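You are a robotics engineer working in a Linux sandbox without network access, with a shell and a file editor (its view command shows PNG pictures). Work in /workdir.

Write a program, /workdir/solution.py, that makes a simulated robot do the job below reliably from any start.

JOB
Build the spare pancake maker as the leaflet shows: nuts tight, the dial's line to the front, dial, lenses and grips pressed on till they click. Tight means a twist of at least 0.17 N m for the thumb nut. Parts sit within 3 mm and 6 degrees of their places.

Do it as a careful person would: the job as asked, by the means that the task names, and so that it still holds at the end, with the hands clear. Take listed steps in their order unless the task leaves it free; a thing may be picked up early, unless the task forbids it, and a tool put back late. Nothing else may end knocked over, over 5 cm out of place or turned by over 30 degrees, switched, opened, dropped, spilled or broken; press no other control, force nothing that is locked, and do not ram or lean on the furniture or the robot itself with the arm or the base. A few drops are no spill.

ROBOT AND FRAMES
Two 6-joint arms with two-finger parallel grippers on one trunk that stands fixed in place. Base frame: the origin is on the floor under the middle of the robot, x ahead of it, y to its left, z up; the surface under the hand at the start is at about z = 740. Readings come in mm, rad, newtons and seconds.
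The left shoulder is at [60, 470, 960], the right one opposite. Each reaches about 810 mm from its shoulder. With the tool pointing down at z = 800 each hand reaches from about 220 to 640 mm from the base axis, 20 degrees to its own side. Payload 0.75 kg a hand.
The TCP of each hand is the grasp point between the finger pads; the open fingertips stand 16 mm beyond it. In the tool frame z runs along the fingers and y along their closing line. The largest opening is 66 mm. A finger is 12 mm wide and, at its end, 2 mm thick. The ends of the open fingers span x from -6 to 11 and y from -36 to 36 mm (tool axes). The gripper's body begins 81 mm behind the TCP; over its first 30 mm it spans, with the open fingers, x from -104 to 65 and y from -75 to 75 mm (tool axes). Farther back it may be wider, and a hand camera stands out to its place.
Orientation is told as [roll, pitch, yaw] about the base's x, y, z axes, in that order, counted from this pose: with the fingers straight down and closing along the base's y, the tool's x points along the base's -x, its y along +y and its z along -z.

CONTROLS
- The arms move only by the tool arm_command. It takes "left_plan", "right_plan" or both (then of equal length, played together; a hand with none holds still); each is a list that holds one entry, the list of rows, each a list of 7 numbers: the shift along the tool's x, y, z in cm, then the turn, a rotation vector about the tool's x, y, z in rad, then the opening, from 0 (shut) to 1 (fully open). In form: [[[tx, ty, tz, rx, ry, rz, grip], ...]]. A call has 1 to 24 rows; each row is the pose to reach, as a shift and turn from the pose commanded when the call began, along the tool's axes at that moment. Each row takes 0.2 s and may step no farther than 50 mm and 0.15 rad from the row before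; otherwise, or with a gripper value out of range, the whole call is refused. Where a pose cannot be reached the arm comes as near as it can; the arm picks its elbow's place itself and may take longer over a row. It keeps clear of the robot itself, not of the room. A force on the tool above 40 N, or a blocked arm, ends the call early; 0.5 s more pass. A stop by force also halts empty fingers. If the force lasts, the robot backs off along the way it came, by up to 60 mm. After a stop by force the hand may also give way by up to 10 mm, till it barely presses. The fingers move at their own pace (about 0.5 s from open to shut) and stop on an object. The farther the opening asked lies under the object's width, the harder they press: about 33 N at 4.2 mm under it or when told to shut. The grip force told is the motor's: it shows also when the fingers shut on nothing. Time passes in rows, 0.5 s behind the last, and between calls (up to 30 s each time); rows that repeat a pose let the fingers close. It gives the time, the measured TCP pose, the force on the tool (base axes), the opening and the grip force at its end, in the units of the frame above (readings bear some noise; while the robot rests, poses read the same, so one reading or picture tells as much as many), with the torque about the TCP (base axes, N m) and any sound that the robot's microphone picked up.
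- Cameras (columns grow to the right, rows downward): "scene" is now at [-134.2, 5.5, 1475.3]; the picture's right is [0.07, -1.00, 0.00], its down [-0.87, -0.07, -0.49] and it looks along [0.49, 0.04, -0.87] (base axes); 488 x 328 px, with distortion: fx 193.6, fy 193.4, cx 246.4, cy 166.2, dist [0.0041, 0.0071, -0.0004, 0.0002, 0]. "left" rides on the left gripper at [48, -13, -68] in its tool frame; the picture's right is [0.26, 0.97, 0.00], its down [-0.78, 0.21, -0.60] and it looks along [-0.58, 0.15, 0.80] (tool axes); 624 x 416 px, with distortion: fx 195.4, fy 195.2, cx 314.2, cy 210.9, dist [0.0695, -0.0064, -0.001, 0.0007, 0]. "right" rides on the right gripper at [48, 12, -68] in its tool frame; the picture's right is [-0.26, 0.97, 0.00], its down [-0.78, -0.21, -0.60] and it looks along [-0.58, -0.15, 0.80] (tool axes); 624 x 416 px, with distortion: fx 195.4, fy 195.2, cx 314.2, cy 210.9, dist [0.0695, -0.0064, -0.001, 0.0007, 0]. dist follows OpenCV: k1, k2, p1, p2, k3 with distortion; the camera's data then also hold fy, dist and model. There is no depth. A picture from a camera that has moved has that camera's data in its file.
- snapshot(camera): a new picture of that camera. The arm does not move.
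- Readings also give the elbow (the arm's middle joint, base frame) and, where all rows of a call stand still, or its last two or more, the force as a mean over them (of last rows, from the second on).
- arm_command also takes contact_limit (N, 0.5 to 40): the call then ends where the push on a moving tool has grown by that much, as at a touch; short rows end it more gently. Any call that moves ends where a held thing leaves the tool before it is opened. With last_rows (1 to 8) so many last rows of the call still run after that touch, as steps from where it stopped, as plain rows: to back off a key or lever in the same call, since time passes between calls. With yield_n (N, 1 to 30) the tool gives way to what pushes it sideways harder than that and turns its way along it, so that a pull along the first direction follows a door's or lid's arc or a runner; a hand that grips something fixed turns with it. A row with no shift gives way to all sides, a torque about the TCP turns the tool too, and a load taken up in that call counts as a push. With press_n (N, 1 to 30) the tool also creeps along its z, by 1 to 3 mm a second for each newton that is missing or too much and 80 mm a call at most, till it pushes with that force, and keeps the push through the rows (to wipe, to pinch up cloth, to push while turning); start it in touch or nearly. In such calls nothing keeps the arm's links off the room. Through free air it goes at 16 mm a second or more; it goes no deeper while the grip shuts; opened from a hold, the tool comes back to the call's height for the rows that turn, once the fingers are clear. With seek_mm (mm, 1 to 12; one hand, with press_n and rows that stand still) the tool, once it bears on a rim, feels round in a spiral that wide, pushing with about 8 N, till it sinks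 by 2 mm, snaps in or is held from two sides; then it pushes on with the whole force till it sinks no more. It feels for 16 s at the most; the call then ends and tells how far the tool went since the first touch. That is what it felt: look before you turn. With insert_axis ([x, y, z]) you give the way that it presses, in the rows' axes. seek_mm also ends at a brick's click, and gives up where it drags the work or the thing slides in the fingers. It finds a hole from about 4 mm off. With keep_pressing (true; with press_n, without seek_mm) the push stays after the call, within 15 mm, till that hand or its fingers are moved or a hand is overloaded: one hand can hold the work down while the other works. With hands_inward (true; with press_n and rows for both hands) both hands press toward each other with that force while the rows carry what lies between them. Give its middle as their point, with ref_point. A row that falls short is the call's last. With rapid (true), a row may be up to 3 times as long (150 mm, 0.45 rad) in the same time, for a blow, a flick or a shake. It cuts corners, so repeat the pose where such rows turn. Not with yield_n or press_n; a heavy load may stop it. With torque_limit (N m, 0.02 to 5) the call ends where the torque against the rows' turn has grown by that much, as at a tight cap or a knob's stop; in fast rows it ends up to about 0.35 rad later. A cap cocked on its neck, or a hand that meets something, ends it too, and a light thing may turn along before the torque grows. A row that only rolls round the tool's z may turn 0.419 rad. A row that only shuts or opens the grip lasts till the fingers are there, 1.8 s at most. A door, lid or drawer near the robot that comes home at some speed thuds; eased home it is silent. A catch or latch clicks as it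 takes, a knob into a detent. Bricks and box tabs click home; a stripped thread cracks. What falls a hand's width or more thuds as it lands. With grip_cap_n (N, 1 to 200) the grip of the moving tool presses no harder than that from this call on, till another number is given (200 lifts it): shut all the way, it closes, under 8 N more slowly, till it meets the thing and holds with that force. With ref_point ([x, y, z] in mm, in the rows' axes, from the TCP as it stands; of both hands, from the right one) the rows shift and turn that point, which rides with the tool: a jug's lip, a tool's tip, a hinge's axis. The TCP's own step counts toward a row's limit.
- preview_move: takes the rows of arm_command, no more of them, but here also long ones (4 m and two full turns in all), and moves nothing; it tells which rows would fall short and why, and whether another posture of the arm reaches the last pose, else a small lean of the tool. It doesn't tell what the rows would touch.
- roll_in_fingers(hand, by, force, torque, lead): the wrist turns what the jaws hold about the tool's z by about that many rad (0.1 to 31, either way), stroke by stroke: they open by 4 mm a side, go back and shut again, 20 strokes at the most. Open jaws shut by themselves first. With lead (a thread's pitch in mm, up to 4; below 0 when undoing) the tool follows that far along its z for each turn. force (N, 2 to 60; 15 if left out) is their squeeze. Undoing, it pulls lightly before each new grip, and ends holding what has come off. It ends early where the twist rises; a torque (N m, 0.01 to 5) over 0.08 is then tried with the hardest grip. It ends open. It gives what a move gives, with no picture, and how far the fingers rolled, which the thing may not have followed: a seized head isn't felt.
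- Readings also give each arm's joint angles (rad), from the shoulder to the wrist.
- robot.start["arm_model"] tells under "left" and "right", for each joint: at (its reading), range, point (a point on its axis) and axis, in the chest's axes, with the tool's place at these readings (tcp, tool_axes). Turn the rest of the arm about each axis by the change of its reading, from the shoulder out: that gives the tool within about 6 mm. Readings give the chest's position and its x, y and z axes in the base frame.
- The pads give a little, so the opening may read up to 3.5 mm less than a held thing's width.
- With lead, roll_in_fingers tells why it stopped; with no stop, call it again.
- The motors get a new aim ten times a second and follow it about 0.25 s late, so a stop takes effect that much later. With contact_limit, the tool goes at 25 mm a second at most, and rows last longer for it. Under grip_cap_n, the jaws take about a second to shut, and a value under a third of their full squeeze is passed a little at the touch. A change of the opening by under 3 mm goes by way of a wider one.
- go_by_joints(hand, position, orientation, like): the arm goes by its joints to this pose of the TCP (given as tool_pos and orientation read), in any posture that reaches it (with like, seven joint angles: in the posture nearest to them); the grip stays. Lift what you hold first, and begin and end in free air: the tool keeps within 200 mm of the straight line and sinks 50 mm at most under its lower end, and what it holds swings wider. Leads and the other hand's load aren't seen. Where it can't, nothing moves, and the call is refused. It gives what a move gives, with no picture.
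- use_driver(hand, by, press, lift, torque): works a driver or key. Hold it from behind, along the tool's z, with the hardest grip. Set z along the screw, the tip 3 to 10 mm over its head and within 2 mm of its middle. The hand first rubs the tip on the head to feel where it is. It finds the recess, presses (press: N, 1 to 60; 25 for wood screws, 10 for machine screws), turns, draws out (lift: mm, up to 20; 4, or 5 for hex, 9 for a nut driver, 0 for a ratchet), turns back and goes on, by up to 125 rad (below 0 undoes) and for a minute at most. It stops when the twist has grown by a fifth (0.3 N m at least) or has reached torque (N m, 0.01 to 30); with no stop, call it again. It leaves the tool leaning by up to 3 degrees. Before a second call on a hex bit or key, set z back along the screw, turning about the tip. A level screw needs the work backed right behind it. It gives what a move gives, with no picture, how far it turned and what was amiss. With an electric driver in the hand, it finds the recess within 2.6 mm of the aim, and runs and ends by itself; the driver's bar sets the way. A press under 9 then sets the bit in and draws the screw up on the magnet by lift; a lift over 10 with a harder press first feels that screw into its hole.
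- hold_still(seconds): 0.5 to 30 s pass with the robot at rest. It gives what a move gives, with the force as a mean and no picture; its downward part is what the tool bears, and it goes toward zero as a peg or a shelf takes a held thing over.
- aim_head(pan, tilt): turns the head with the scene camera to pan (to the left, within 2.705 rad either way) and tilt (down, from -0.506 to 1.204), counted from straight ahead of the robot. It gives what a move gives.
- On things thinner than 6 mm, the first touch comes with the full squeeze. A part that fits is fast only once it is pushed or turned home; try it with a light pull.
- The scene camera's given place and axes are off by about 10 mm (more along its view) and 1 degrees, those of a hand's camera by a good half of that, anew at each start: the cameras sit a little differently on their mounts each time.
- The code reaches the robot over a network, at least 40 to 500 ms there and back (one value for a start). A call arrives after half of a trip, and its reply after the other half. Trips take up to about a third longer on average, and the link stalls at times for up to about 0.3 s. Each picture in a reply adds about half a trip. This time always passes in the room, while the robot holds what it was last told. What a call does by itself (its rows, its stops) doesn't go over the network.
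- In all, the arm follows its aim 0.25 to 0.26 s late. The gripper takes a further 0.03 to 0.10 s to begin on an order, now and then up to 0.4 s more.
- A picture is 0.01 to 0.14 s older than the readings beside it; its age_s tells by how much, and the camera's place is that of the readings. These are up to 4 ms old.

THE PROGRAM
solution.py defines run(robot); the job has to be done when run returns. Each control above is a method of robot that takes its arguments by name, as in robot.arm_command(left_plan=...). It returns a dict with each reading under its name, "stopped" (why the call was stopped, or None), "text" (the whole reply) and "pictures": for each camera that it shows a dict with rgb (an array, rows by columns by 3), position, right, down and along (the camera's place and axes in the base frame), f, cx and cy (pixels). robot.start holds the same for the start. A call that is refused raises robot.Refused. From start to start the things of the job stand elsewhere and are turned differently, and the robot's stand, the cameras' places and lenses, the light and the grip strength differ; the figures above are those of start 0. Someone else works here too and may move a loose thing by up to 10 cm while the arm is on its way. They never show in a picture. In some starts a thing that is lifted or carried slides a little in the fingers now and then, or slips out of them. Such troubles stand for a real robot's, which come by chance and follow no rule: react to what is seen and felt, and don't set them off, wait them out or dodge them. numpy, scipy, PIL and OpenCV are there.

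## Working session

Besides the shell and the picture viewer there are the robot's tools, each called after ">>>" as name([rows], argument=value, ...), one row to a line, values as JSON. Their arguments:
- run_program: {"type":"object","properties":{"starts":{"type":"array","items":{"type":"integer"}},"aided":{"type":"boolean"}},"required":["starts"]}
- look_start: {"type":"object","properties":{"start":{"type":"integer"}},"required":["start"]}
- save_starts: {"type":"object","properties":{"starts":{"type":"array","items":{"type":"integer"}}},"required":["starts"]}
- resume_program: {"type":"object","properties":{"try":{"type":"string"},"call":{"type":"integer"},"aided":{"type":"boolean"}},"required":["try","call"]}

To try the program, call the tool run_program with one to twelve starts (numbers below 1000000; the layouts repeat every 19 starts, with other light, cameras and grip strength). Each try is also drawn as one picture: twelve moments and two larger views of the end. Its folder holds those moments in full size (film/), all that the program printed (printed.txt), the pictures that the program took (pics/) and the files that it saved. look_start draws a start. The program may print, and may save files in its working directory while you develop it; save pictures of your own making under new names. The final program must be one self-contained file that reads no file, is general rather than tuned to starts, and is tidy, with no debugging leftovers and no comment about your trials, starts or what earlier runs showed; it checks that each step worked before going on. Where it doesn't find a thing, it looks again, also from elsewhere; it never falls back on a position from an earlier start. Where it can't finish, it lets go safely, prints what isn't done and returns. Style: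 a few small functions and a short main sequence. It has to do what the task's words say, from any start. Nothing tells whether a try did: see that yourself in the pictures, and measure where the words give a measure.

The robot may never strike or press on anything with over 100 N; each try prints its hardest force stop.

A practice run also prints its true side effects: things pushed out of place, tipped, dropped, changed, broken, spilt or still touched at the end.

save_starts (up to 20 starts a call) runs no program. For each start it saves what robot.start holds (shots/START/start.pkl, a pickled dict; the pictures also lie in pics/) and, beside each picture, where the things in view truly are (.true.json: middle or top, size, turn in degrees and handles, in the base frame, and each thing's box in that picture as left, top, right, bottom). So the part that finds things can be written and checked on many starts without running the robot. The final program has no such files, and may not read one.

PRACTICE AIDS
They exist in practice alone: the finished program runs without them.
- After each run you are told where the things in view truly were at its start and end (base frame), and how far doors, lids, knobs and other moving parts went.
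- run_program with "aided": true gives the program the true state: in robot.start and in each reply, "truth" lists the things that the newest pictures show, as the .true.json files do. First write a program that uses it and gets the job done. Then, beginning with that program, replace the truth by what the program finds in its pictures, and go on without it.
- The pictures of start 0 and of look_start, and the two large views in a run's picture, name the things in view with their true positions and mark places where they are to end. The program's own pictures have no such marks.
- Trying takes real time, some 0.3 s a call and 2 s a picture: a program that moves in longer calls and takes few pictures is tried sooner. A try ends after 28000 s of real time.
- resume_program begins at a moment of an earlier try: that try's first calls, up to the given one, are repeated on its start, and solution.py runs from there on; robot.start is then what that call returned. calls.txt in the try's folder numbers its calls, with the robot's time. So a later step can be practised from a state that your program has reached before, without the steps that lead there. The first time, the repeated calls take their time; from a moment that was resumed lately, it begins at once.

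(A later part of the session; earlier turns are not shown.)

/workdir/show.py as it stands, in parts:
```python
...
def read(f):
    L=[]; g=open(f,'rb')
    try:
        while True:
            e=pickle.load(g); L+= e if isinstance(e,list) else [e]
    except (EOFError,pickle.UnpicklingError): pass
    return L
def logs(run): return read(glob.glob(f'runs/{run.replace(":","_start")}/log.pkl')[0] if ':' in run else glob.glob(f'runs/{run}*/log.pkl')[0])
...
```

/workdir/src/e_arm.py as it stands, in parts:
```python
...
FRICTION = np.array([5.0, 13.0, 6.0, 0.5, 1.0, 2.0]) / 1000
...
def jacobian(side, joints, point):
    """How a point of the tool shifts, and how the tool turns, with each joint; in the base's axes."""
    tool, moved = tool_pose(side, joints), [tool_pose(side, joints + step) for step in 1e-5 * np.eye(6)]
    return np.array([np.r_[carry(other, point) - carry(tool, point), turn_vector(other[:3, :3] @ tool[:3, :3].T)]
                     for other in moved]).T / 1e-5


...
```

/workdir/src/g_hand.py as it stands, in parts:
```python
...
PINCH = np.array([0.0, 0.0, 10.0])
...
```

```bash
cd /workdir && export OMP_NUM_THREADS=1 && cat > t43.py <<'E'
from show import *
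np.set_printoptions(precision=1,suppress=True,linewidth=200)
L=logs(sys.argv[1]); a,b=map(int,sys.argv[2:4])
for e in L:
    if e['tag']=='move' and a<=e['n']<=b:
        J=jacobian(e['h'],e['q'],PINCH)[2]
        print(e['n'],'    ' if e['learn'] else 'TAP ','want',(e['goal']-e['q'])*1000,'err',(e['after']-e['goal'])*1000,'dz',((e['after']-e['goal'])*J)[[1,2,4]],'bias',e['bias'][[1,2,4]]*1000)
print(np.degrees(e['q']))
E
python t43.py 019:3 238 300
```

```text
239      want [  4.8  25.5  22.9   1.  -54.7   2.9] err [-3.3  1.1 -0.2 -0.5  2.4  1. ] dz [-0.7  0.1 -0. ] bias [-5.1  5.5 -4.8]
240      want [ 0.  -1.3  0.   9.9 -2.5 -6.9] err [ 0.4  1.4  3.1 -5.  -7.3  6.6] dz [-0.8 -1.   0.1] bias [-5.7  5.6 -5.9]
241      want [ 0.  -2.9  0.   3.7  4.4 -5.6] err [-0.1 -3.3  9.1  3.2 -8.2 -1.2] dz [ 1.9 -2.8  0.2] bias [-6.3  5.6 -3.6]
243 TAP  want [ 0.  15.8 -7.9 -2.   2.   3.4] err [-0.2 -9.9  9.9  1.9 -9.1 -3.4] dz [ 5.9 -3.1  0.2] bias [-5.2  5.6 -1.4]
244      want [  4.1  -1.8 -11.5 -12.9  15.5   9.9] err [  0.4   1.2   9.    0.8 -10.8  -2.8] dz [-0.7 -2.8  0.2] bias [-5.2  5.6 -1.4]
245      want [ 0.  -1.1 -9.  -1.9 10.8  3.4] err [ 0.5 -4.2  5.8 -0.1  3.7 -3.2] dz [ 2.5 -1.8 -0.1] bias [-5.6  2.3  1.3]
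246      want [ 0.   1.5  0.  -1.6 -9.2  4.7] err [ -0.2  -0.6   9.1   1.7 -10.1  -4.7] dz [ 0.4 -2.8  0.2] bias [-4.2  0.6  0.5]
247      want [  0.    3.4 -14.9  -0.8  15.7   3.7] err [-0.1 -2.5 -2.9 -1.5 10.1  2.1] dz [ 1.5  0.9 -0.2] bias [-4.   0.6  2.5]
249      want [ 0.   5.1  0.   2.3 -8.4 -3.6] err [ 0.3 -2.5  1.6 -0.1  5.6  2.4] dz [ 1.5 -0.5 -0.1] bias [-3.3  1.4  0.6]
250      want [ 0.   1.8  0.  -0.7 -7.1 -1.7] err [ 0.2 -0.2 -3.4  1.   1.8  2.1] dz [ 0.1  1.  -0. ] bias [-2.5  1.4 -0.4]
251 TAP  want [ 0.  10.   7.6 -1.9 -9.4 -0.9] err [ 0.1 -8.5  8.4 -0.3 -6.6  0.8] dz [ 5.  -2.6  0.1] bias [-2.5  1.4 -0.7]
252      want [  0.   -3.5 -10.    0.4  12.7  -1.4] err [ 0.6  1.6  6.  -2.2 -7.4  1.2] dz [-0.9 -1.8  0.2] bias [-2.5  1.4 -0.7]
253      want [ 0.  -4.4  0.   0.2  1.7  0.6] err [-0.3  3.1 -2.7  3.3 -2.  -0.6] dz [-1.9  0.9  0. ] bias [-3.  -0.2  0.7]
254      want [ 0.  -1.8  0.  -2.3  4.5 -0.3] err [ 0.1  1.7 -1.7  2.6  3.1  0.3] dz [-1.   0.5 -0.1] bias [-4.  -0.2  1. ]
256 TAP  want [  0.    6.6   9.4   2.5 -10.1  -4.1] err [-0.2 -3.7 -0.9 -2.6 -0.5  4.2] dz [2.2 0.3 0. ] bias [-4.5 -0.2  0.5]
257      want [ 0.  -8.5  0.  -1.6  3.8 -3.6] err [ 0.3 -1.8  3.1 -0.  -2.6  1.7] dz [ 1.1 -1.   0.1] bias [-4.5 -0.2  0.5]
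259      want [  0.    7.  -10.8  -6.    7.3  -1.7] err [-0.1 -5.4  7.7  2.3 -3.2  1.5] dz [ 3.2 -2.4  0.1] bias [-3.9 -0.2  1. ]
260 TAP  want [ 0.  13.6  0.  -2.3 -7.9 -0.6] err [ 1.1 -6.6  4.7  0.6 -1.4  0.4] dz [ 3.9 -1.5  0. ] bias [-2.1 -2.5  1.5]
261      want [ 0.  -4.5 -8.5  1.6 11.6 -1. ] err [-0.   4.5  1.6  1.3 -4.6  1.1] dz [-2.7 -0.5  0.1] bias [-2.1 -2.5  1.5]
262      want [ 0.  -5.3  0.  -1.3  3.  -1. ] err [ 0.1 -3.1  5.4  0.5 -2.9 -1. ] dz [ 1.8 -1.7  0.1] bias [-3.8 -2.9  2.4]
264      want [ 0.   1.   0.  -3.7  2.2  2.7] err [-0.2 -0.8  3.9  1.8  1.6 -2.5] dz [ 0.5 -1.2 -0. ] bias [-2.8 -2.9  3. ]
265      want [ 0.  -1.1  0.  -1.4 -5.3  2.6] err [ 0.2  1.   3.1 -0.7 -5.5 -2.4] dz [-0.6 -1.   0.1] bias [-2.5 -2.9  2.7]
266 TAP  want [ 0.   9.4  0.  -0.3 -1.2  3.6] err [ 1.7 -6.5  0.1 -1.8 -0.7  3.3] dz [ 3.8 -0.   0. ] bias [-2.8 -2.9  3.6]
267      want [ -4.3   0.2 -14.1  11.9  13.6 -10.2] err [ 2.6 -1.   8.4 -4.9 -2.9  7.2] dz [ 0.6 -2.6  0.1] bias [-2.8 -2.9  3.6]
268      want [ 0.   1.3 -8.4 -2.6  3.1 -2.3] err [ 0.3 -1.6 -9.8 -0.3 12.5  2. ] dz [ 1.   3.  -0.2] bias [-2.8 -5.4  4.2]
269      want [  0.    1.6   9.8  -0.4 -12.4  -1.5] err [ 0.  -0.6 -0.1 -1.7  2.1  1.6] dz [ 0.4  0.  -0. ] bias [-2.2 -3.   1.9]
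271      want [ 0.   1.4  0.   3.8 -4.4 -5.6] err [-0.3 -2.  -2.   1.1  4.8 -1.2] dz [ 1.2  0.6 -0.1] bias [-2.  -3.   1.6]
272      want [ 0.   2.9  0.  -0.2 -2.9  0.4] err [ 0.2 -0.2  0.1 -2.5 -0.4 -0.4] dz [ 0.1 -0.   0. ] bias [-1.4 -3.   0.8]
273 TAP  want [ 0.  12.1  0.   1.8 -3.4  1.2] err [ 0.2 -8.7 -1.3  1.1  1.3 -1.1] dz [ 5.2  0.4 -0. ] bias [-1.3 -3.   0.8]
274      want [ 0.  -7.5  8.1 -3.6  1.5  1.7] err [-0.2  6.   2.2  0.9 -5.5 -1.7] dz [-3.6 -0.7  0.1] bias [-1.3 -3.   0.8]
275      want [ 0.  -7.1  0.  -0.4  3.4  1.6] err [ 0.  -3.4  7.8 -1.7 -2.8 -1.9] dz [ 2.  -2.4  0.1] bias [-3.4 -3.5  1.8]
276      want [  0.    4.4 -10.    1.8   4.9   1.7] err [-0.2 -4.8 -2.7  0.   8.6 -1.5] dz [ 2.8  0.8 -0.2] bias [-2.3 -3.5  2.3]
277      want [ 0.   6.1  0.   0.7 -6.1  0.9] err [ 0.  -3.9  3.1  1.3 -3.9 -1. ] dz [ 2.3 -1.   0.1] bias [-0.9 -2.9  0.9]
279      want [ 0.  -1.5  9.1  7.5 -4.4 -0.6] err [-0.4  1.   4.6 -0.8 -7.7  0.4] dz [-0.6 -1.4  0.2] bias [ 0.2 -2.9  1.5]
280      want [ 0.  -3.3  0.   1.9  3.1 -0.8] err [-0.5 -1.3  0.2 -1.5  5.   1.1] dz [ 0.7 -0.1 -0.1] bias [-0.  -3.9  2.8]
281 TAP  want [ 0.  13.1  0.   2.8 -9.  -1.5] err [-0.4 -5.6 -8.9 -2.2  8.6  1.4] dz [ 3.3  2.8 -0.2] bias [ 0.3 -3.9  2. ]
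282      want [ 0.  -2.5  0.  -5.3  0.8 -0.5] err [-0.2  1.8 -3.7  4.4  0.9  0.5] dz [-1.1  1.1 -0. ] bias [ 0.3 -3.9  2. ]
284      want [  0.    1.3   0.  -11.6  -3.3   1.4] err [ 0.2 -1.  -1.1 -2.   2.3 -1.1] dz [ 0.6  0.3 -0. ] bias [-0.3 -3.9  1.8]
285 TAP  want [ 0.  13.5  0.   1.3 -5.   1.9] err [  0.  -10.3  -0.3  -0.3  -0.4  -1.9] dz [6.1 0.1 0. ] bias [ 0.  -3.9  1.4]
286      want [ 0.  -2.8  0.   9.6  8.8 -1.6] err [-0.1  3.  -4.8 -2.7 -1.7  1.7] dz [-1.8  1.5  0. ] bias [ 0.  -3.9  1.4]
287      want [ 0.  -4.6  7.9  2.7 -1.3 -1.4] err [ 0.1  3.   2.8 -2.8 -7.7  1.1] dz [-1.8 -0.9  0.2] bias [-1.1 -3.9  1.7]
288      want [ 0.  -4.3  0.   2.5  5.  -0.7] err [ 0.   4.  -6.1 -2.6  4.   0.6] dz [-2.3  1.9 -0.1] bias [-2.  -4.8  3.1]
290      want [  0.  -10.   19.7   3.4  -9.1  -0.6] err [-0.5 -2.9  1.4  0.6  2.   0.7] dz [ 1.7 -0.4 -0. ] bias [-3.2 -4.8  2.4]
291      want [ 0.   2.1  0.   0.8 -3.6 -1.5] err [ 0.2 -2.3 -1.8 -1.  -0.   1.5] dz [1.4 0.5 0. ] bias [-2.4 -5.2  2.1]
292 TAP  want [ 0.  15.2  0.   0.5 -2.  -1. ] err [ 0.4 -9.6 -3.5 -0.1  3.8  1.1] dz [ 5.7  1.1 -0.1] bias [-1.7 -5.2  2.1]
293      want [  0.    5.6 -13.9  -3.5   9.3  -1. ] err [-0.4 -5.3  4.9 -0.7 -5.5  0.8] dz [ 3.2 -1.5  0.1] bias [-1.7 -5.2  2.1]
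294      want [ 0.   2.9  0.   1.7  0.7 -1.1] err [ 0.3 -0.  -1.2  0.5 -2.8  1.2] dz [0.  0.4 0.1] bias [ 0.2 -6.4  3.1]
295      want [ 0.   0.6  0.  -1.4  3.9 -0.7] err [-0.4 -0.5 -5.9  3.   9.9  0.5] dz [ 0.3  1.8 -0.2] bias [ 0.2 -6.4  3.6]
296      want [ 0.   3.3  0.  -1.7 -4.3 -1.8] err [ 0.5 -2.7  0.6  0.2  4.6  0.1] dz [ 1.6 -0.2 -0.1] bias [ 0.3 -6.4  1.9]
298      want [  0.    9.4 -12.2  -2.8  -1.    0.2] err [-0.5 -4.8  2.  -0.5 -7.9 -0.2] dz [ 2.8 -0.6  0.2] bias [ 1.1 -6.4  1.2]
299      want [ 0.   3.8  0.   1.7  6.  -0.4] err [ 0.1  1.6 -4.  -1.3 -1.7  0.5] dz [-1.   1.2  0. ] bias [ 2.6 -7.   2.4]
300 TAP  want [ 0.  12.3  0.   1.1  1.7 -0.4] err [  0.4  -0.  -10.4   0.2  11.9   0.7] dz [ 0.   3.2 -0.3] bias [ 2.1 -7.   2.7]
[  67.6   55.9   49.9   -2.8   68.3 -128.8]
```

```bash
cd /workdir && export OMP_NUM_THREADS=1 && cat > t44.py <<'E'
from show import *
np.set_printoptions(precision=1,suppress=True,linewidth=200)
rows=[]
for f in sorted(glob.glob('runs/01[89]*/log.pkl')+glob.glob('runs/02*/log.pkl')):
  L=read(f)
  for h in ('left','right'):
    M=[e for e in L if e['tag']=='move' and e['h']==h and not e.get('pair') and e['learn']]
    G=[]
    for e in M:
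        if G and np.abs(G[-1][0]['goal']-e['goal'])[:5].max()<0.13 and G[-1][0]['held']==e['held']: G[-1].append(e)
        else: G.append([e])
    for g in G:
        q=g[0]['goal']; reach=60*math.cos(q[1])+300*math.sin(q[1])+300*math.sin(q[1]+q[2])
        for j in (0,1,2):
            U={1:[],-1:[]}
            for e in g:
                w=(e['goal']-e['q'])[j]
                if 0.0005<abs(w)<0.15 and abs(e['after'][j]-e['q'][j])>0.002 and (e['after'][j]-e['q'][j])*w>0: U[int(np.sign(w))].append(((e['goal']-e['after']+e['bias'])[j]+np.sign(w)*FRICTION[j])*1000)
            if U[1] and U[-1]: rows.append((j,reach,(np.mean(U[1])-np.mean(U[-1]))/2,(np.mean(U[1])+np.mean(U[-1]))/2,min(len(U[1]),len(U[-1])),f[5:17]+h[0]))
for j in (0,1,2):
    print('joint',j+1)
    for r in sorted([r for r in rows if r[0]==j],key=lambda r:r[1]): print(f'  {r[1]:.0f} F={r[2]:.1f} b={r[3]:.1f} n={r[4]} {r[5]}',end=';')
    print()
E
python t44.py
```

```text
joint 1
  395 F=3.3 b=2.0 n=1 018_start7/ll;  430 F=3.2 b=1.2 n=1 019_start3/ll;  432 F=3.7 b=1.2 n=1 020_start0/ll;  443 F=3.1 b=-0.5 n=1 019_start0/ll;  448 F=3.7 b=-3.3 n=1 018_start7/ll;  481 F=5.9 b=-0.7 n=1 019_start0/lr;  499 F=4.9 b=1.7 n=1 018_start7/lr;  508 F=5.0 b=-0.3 n=1 018_start0/ll;  509 F=3.6 b=1.4 n=1 019_start10/r;  510 F=12.5 b=7.9 n=1 021_start0/ll;  512 F=3.0 b=1.8 n=1 019_start3/ll;  513 F=4.6 b=1.9 n=1 019_start10/l;  545 F=3.9 b=-0.4 n=1 018_start2/ll;  549 F=11.2 b=5.6 n=1 022_start0/lr;  558 F=3.4 b=-0.9 n=1 021_start0/ll;  560 F=4.6 b=-1.4 n=1 019_start10/r;  565 F=6.7 b=0.2 n=1 018_start2/ll;  566 F=5.5 b=-0.8 n=1 018_start2/ll;  580 F=4.9 b=1.5 n=1 019_start10/r;
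joint 2
  267 F=8.6 b=0.1 n=1 018_start0/ll;  271 F=8.6 b=-4.1 n=1 018_start0/ll;  394 F=11.7 b=-1.3 n=2 018_start7/ll;  404 F=12.2 b=-5.7 n=1 019_start10/r;  415 F=11.0 b=-2.1 n=2 018_start2/ll;  425 F=12.6 b=-3.6 n=1 019_start3/ll;  427 F=14.2 b=-0.1 n=1 019_start0/lr;  430 F=13.1 b=-3.2 n=1 019_start3/ll;  438 F=12.0 b=-4.5 n=1 019_start10/r;  443 F=10.8 b=-3.0 n=1 019_start0/ll;  457 F=12.0 b=-1.4 n=1 019_start10/r;  457 F=13.0 b=-1.5 n=1 018_start2/ll;  461 F=12.4 b=-2.2 n=1 019_start10/r;  465 F=13.3 b=-3.8 n=1 018_start7/ll;  469 F=11.7 b=-5.2 n=1 019_start0/lr;  475 F=11.7 b=-7.2 n=1 022_start0/ll;  476 F=11.4 b=-0.8 n=1 018_start7/ll;  476 F=13.0 b=-1.5 n=1 022_start0/lr;  478 F=12.5 b=-1.8 n=1 022_start0/lr;  479 F=11.2 b=-2.9 n=1 018_start0/ll;  485 F=11.8 b=-2.0 n=1 019_start10/l;  488 F=12.5 b=-5.1 n=1 022_start0/ll;  497 F=13.8 b=-4.1 n=1 019_start0/lr;  499 F=11.7 b=-2.4 n=2 018_start7/lr;  501 F=11.9 b=-1.1 n=1 019_start3/ll;  508 F=14.1 b=-2.2 n=9 018_start0/ll;  509 F=13.7 b=-1.7 n=1 019_start3/ll;  510 F=11.6 b=-4.6 n=1 022_start0/ll;  510 F=14.3 b=-0.7 n=2 021_start0/ll;  511 F=14.5 b=-0.6 n=4 018_start0/ll;  511 F=15.3 b=-2.4 n=2 020_start0/ll;  512 F=12.4 b=-2.4 n=1 019_start3/ll;  534 F=14.1 b=-1.3 n=3 018_start7/ll;  539 F=11.0 b=-4.6 n=1 019_start0/ll;  542 F=12.0 b=-1.6 n=1 019_start3/ll;  549 F=13.5 b=0.1 n=1 021_start0/lr;  550 F=11.7 b=-0.0 n=2 019_start0/ll;  560 F=13.5 b=-2.9 n=1 019_start10/r;  563 F=13.4 b=-0.2 n=2 018_start7/ll;  563 F=14.4 b=-3.9 n=1 019_start3/ll;  564 F=12.6 b=5.6 n=1 019_start10/r;  565 F=14.7 b=1.1 n=1 018_start7/ll;  565 F=14.4 b=-2.0 n=11 018_start2/ll;  566 F=13.5 b=-5.1 n=1 022_start0/ll;  566 F=15.3 b=-1.9 n=7 018_start2/ll;  571 F=12.1 b=-5.1 n=1 022_start0/lr;  571 F=13.4 b=-3.3 n=2 022_start0/lr;  571 F=12.7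 b=2.3 n=1 020_start0/lr;  572 F=10.5 b=-5.9 n=1 018_start7/ll;  573 F=12.2 b=-9.9 n=1 019_start0/ll;  573 F=14.1 b=-0.9 n=8 019_start3/lr;  574 F=13.7 b=-4.3 n=1 019_start10/r;  574 F=15.3 b=1.8 n=3 018_start7/ll;  575 F=12.7 b=-1.2 n=1 019_start0/lr;  575 F=15.5 b=-5.0 n=1 019_start0/lr;  576 F=13.0 b=-2.2 n=5 019_start10/l;  576 F=12.8 b=-1.1 n=1 018_start0/ll;  577 F=14.3 b=-2.8 n=1 018_start0/ll;  581 F=9.7 b=-2.4 n=1 019_start0/ll;  585 F=12.3 b=-2.8 n=1 019_start0/ll;
joint 3
  267 F=6.5 b=-1.9 n=1 018_start0/ll;  385 F=4.0 b=-3.9 n=1 018_start7/ll;  415 F=4.1 b=-1.5 n=1 018_start2/ll;  420 F=6.6 b=-2.7 n=1 018_start0/ll;  431 F=4.6 b=-0.7 n=1 022_start0/ll;  440 F=5.9 b=-3.3 n=1 019_start3/ll;  451 F=9.1 b=3.6 n=1 021_start0/ll;  452 F=6.9 b=3.6 n=1 020_start0/ll;  452 F=8.0 b=3.3 n=1 022_start0/ll;  457 F=7.5 b=0.7 n=1 018_start2/ll;  460 F=5.1 b=3.2 n=1 019_start10/r;  469 F=6.6 b=4.7 n=1 019_start0/lr;  476 F=6.2 b=3.3 n=1 022_start0/lr;  478 F=6.3 b=3.5 n=1 022_start0/lr;  481 F=10.5 b=2.5 n=1 019_start0/lr;  489 F=5.4 b=-1.1 n=1 018_start0/lr;  497 F=5.4 b=-2.6 n=1 019_start0/lr;  506 F=5.9 b=5.8 n=1 019_start3/ll;  507 F=1.6 b=0.8 n=1 019_start10/r;  508 F=6.8 b=-1.9 n=5 018_start0/ll;  509 F=5.1 b=-1.9 n=1 019_start10/r;  511 F=7.8 b=-5.0 n=3 018_start0/ll;  534 F=5.4 b=-3.2 n=3 018_start7/ll;  535 F=1.2 b=-1.8 n=1 019_start10/r;  539 F=2.7 b=-0.2 n=1 019_start0/ll;  545 F=3.9 b=-5.1 n=1 018_start2/ll;  549 F=7.9 b=-4.0 n=1 021_start0/lr;  549 F=1.4 b=5.4 n=1 022_start0/lr;  549 F=5.4 b=-3.8 n=1 020_start0/lr;  554 F=4.6 b=-0.3 n=1 021_start0/lr;  554 F=8.0 b=-1.8 n=1 022_start0/lr;  555 F=4.4 b=-2.4 n=1 020_start0/lr;  555 F=4.2 b=-2.5 n=1 019_start10/r;  558 F=3.3 b=3.4 n=1 021_start0/ll;  562 F=2.2 b=-8.1 n=1 019_start0/ll;  563 F=10.2 b=3.0 n=1 019_start3/ll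;  564 F=6.2 b=-4.6 n=1 020_start0/lr;  564 F=1.4 b=-4.5 n=1 019_start3/ll;  565 F=7.3 b=0.2 n=7 018_start2/ll;  565 F=7.0 b=-1.0 n=1 020_start0/ll;  566 F=10.3 b=6.6 n=1 022_start0/ll;  566 F=8.0 b=-1.0 n=7 018_start2/ll;  570 F=6.8 b=-12.3 n=1 018_start7/ll;  571 F=6.3 b=0.2 n=3 022_start0/lr;  571 F=5.6 b=-6.1 n=1 020_start0/lr;  572 F=3.3 b=-4.6 n=1 018_start7/ll;  573 F=5.9 b=-4.0 n=9 019_start3/lr;  574 F=3.0 b=1.2 n=2 019_start10/r;  574 F=11.5 b=-1.2 n=1 018_start7/ll;  575 F=9.4 b=-1.2 n=1 019_start0/lr;  576 F=4.6 b=-8.0 n=4 019_start10/l;  577 F=4.2 b=-5.3 n=1 018_start0/ll;
```

```bash
cd /workdir && ls -la . src x && wc -l src/*.py x/*.py
```

```text
.:
total 1279076
drwxr-xr-x 12 agent agent      4096 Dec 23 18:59 .
drwxr-xr-x 22 root  root       4096 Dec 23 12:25 ..
-rw-r--r--  1 agent agent        59 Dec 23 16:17 .gitignore
drwxr-xr-x  2 agent agent      4096 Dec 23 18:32 __pycache__
-rw-r--r--  1 agent agent       173 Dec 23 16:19 all17.sh
-rw-r--r--  1 agent agent      4319 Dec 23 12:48 base0.py
-rwxr-xr-x  1 agent agent       132 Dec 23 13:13 build.sh
-rw-r--r--  1 agent agent      3216 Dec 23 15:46 bund.py
-rw-r--r--  1 agent agent       276 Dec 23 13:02 cal0.pkl
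-rw-r--r--  1 agent agent    254281 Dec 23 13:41 cams.pkl
-rw-r--r--  1 agent agent       402 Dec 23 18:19 ck.py
-rw-r--r--  1 agent agent      4768 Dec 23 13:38 dev.py
-rw-r--r--  1 agent agent       325 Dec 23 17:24 ed.py
-rw-r--r--  1 agent agent       606 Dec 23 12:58 fing.py
-rw-r--r--  1 agent agent      3167 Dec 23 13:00 hb.pkl
-rw-r--r--  1 agent agent      3417 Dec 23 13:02 hb2.pkl
-rw-r--r--  1 agent agent      6412 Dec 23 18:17 mb.py
-rw-r--r--  1 agent agent 463302620 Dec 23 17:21 mb1.pkl
-rw-r--r--  1 agent agent 463425236 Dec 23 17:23 mb2.pkl
-rw-r--r--  1 agent agent 349465156 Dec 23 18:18 mb3.pkl
-rw-r--r--  1 agent agent      4334 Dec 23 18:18 mods.py
-rw-r--r--  1 agent agent  32230122 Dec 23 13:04 parts.pkl
drwxr-xr-x  2 agent agent      4096 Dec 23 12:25 pics
-rw-r--r--  1 agent agent    647854 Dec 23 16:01 rows.pkl
drwxr-xr-x 53 agent agent      4096 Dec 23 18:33 runs
drwxr-xr-x 21 agent agent      4096 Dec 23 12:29 shots
-rw-r--r--  1 agent agent      1915 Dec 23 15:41 show.py
-rw-r--r--  1 agent agent     95225 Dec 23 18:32 solution.py
drwxr-xr-x  2 agent agent      4096 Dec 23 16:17 src
drwxr-xr-x  2 agent agent      4096 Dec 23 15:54 src_old4
drwxr-xr-x  2 agent agent      4096 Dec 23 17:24 src_old5
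drwxr-xr-x  3 agent agent      4096 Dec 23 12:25 start0
-rw-r--r--  1 agent agent       288 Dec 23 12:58 t1.py
-rw-r--r--  1 agent agent      2585 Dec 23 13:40 t10.py
-rw-r--r--  1 agent agent      1723 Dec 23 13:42 t11.py
-rw-r--r--  1 agent agent      1847 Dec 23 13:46 t12.py
-rw-r--r--  1 agent agent      1501 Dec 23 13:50 t13.py
-rw-r--r--  1 agent agent      1754 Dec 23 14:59 t14.py
-rw-r--r--  1 agent agent      1519 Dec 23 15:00 t15.py
-rw-r--r--  1 agent agent      1140 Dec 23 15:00 t16.py
-rw-r--r--  1 agent agent       885 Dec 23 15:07 t17.py
-rw-r--r--  1 agent agent      1485 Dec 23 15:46 t18.py
-rw-r--r--  1 agent agent       811 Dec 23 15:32 t19.py
-rw-r--r--  1 agent agent      1780 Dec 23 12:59 t2.py
-rw-r--r--  1 agent agent      2028 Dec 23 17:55 t20.py
-rw-r--r--  1 agent agent      2149 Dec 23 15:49 t21.py
-rw-r--r--  1 agent agent       885 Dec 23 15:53 t22.py
-rw-r--r--  1 agent agent      1938 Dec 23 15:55 t23.py
-rw-r--r--  1 agent agent       726 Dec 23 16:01 t24.py
-rw-r--r--  1 agent agent      1064 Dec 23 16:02 t25.py
-rw-r--r--  1 agent agent       241 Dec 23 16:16 t26.py
-rw-r--r--  1 agent agent      2220 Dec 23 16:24 t27.py
-rw-r--r--  1 agent agent      1003 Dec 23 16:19 t28.py
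-rw-r--r--  1 agent agent      1067 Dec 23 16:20 t29.py
-rw-r--r--  1 agent agent       920 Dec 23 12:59 t3.py
-rw-r--r--  1 agent agent      1169 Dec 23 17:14 t30.py
-rw-r--r--  1 agent agent       552 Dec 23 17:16 t31.py
-rw-r--r--  1 agent agent      1071 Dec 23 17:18 t32.py
-rw-r--r--  1 agent agent       451 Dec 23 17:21 t33.py
-rw-r--r--  1 agent agent       336 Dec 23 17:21 t34.py
-rw-r--r--  1 agent agent       407 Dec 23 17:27 t35.py
-rw-r--r--  1 agent agent       568 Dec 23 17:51 t36.py
-rw-r--r--  1 agent agent       792 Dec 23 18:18 t37.py
-rw-r--r--  1 agent agent       442 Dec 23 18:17 t38.py
-rw-r--r--  1 agent agent       346 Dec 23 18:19 t39.py
-rw-r--r--  1 agent agent      1279 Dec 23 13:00 t4.py
-rw-r--r--  1 agent agent       858 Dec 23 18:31 t40.py
-rw-r--r--  1 agent agent       645 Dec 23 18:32 t41.py
-rw-r--r--  1 agent agent      1009 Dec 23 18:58 t42.py
-rw-r--r--  1 agent agent       443 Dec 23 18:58 t43.py
-rw-r--r--  1 agent agent      1255 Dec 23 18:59 t44.py
-rw-r--r--  1 agent agent      1401 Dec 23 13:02 t5.py
-rw-r--r--  1 agent agent      4655 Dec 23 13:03 t6.py
-rw-r--r--  1 agent agent       862 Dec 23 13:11 t7.py
-rw-r--r--  1 agent agent      1185 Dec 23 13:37 t8.py
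-rw-r--r--  1 agent agent      1364 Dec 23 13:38 t9.py
-rw-r--r--  1 agent agent      1204 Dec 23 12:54 tools.py
-rwxr-xr-x  1 agent agent       198 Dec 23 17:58 tr.sh
drwxr-xr-x  2 agent agent      4096 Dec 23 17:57 v
drwxr-xr-x  2 agent agent      4096 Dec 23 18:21 x

src:
total 116
drwxr-xr-x  2 agent agent  4096 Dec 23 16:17 .
drwxr-xr-x 12 agent agent  4096 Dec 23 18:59 ..
-rw-r--r--  1 agent agent  2789 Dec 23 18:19 a_geometry.py
-rw-r--r--  1 agent agent  7470 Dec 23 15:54 b_solids.py
-rw-r--r--  1 agent agent  4133 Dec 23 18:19 c_parts.py
-rw-r--r--  1 agent agent  8792 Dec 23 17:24 d_vision.py
-rw-r--r--  1 agent agent  8654 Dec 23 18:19 e_arm.py
-rw-r--r--  1 agent agent  3175 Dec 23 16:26 f_world.py
-rw-r--r--  1 agent agent 10907 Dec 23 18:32 g_hand.py
-rw-r--r--  1 agent agent 15845 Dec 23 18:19 i_plan.py
-rw-r--r--  1 agent agent  8208 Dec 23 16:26 j_find.py
-rw-r--r--  1 agent agent  9326 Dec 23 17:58 k_moves.py
-rw-r--r--  1 agent agent  5658 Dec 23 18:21 m_main.py

x:
total 64
drwxr-xr-x  2 agent agent 4096 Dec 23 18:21 .
drwxr-xr-x 12 agent agent 4096 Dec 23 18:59 ..
-rw-r--r--  1 agent agent 2404 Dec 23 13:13 data.py
-rw-r--r--  1 agent agent 4074 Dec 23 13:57 e1.py
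-rw-r--r--  1 agent agent 1030 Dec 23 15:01 e2.py
-rw-r--r--  1 agent agent 1750 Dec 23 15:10 e3.py
-rw-r--r--  1 agent agent  706 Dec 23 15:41 e4.py
-rw-r--r--  1 agent agent  673 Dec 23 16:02 e5.py
-rw-r--r--  1 agent agent  178 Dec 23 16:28 e6.py
-rw-r--r--  1 agent agent  195 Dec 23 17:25 e7.py
-rw-r--r--  1 agent agent  963 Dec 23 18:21 e8.py
-rw-r--r--  1 agent agent 9279 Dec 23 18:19 lib.py
-rw-r--r--  1 agent agent   26 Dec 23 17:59 r.py
-rw-r--r--  1 agent agent 2092 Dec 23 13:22 servo.py
   108 src/a_geometry.py
   159 src/b_solids.py
    64 src/c_parts.py
   158 src/d_vision.py
   165 src/e_arm.py
    72 src/f_world.py
   239 src/g_hand.py
   319 src/i_plan.py
   158 src/j_find.py
   235 src/k_moves.py
   130 src/m_main.py
    39 x/data.py
    56 x/e1.py
    19 x/e2.py
    26 x/e3.py
    14 x/e4.py
     9 x/e5.py
     7 x/e6.py
     8 x/e7.py
    17 x/e8.py
   135 x/lib.py
     1 x/r.py
    33 x/servo.py
  2171 total
```

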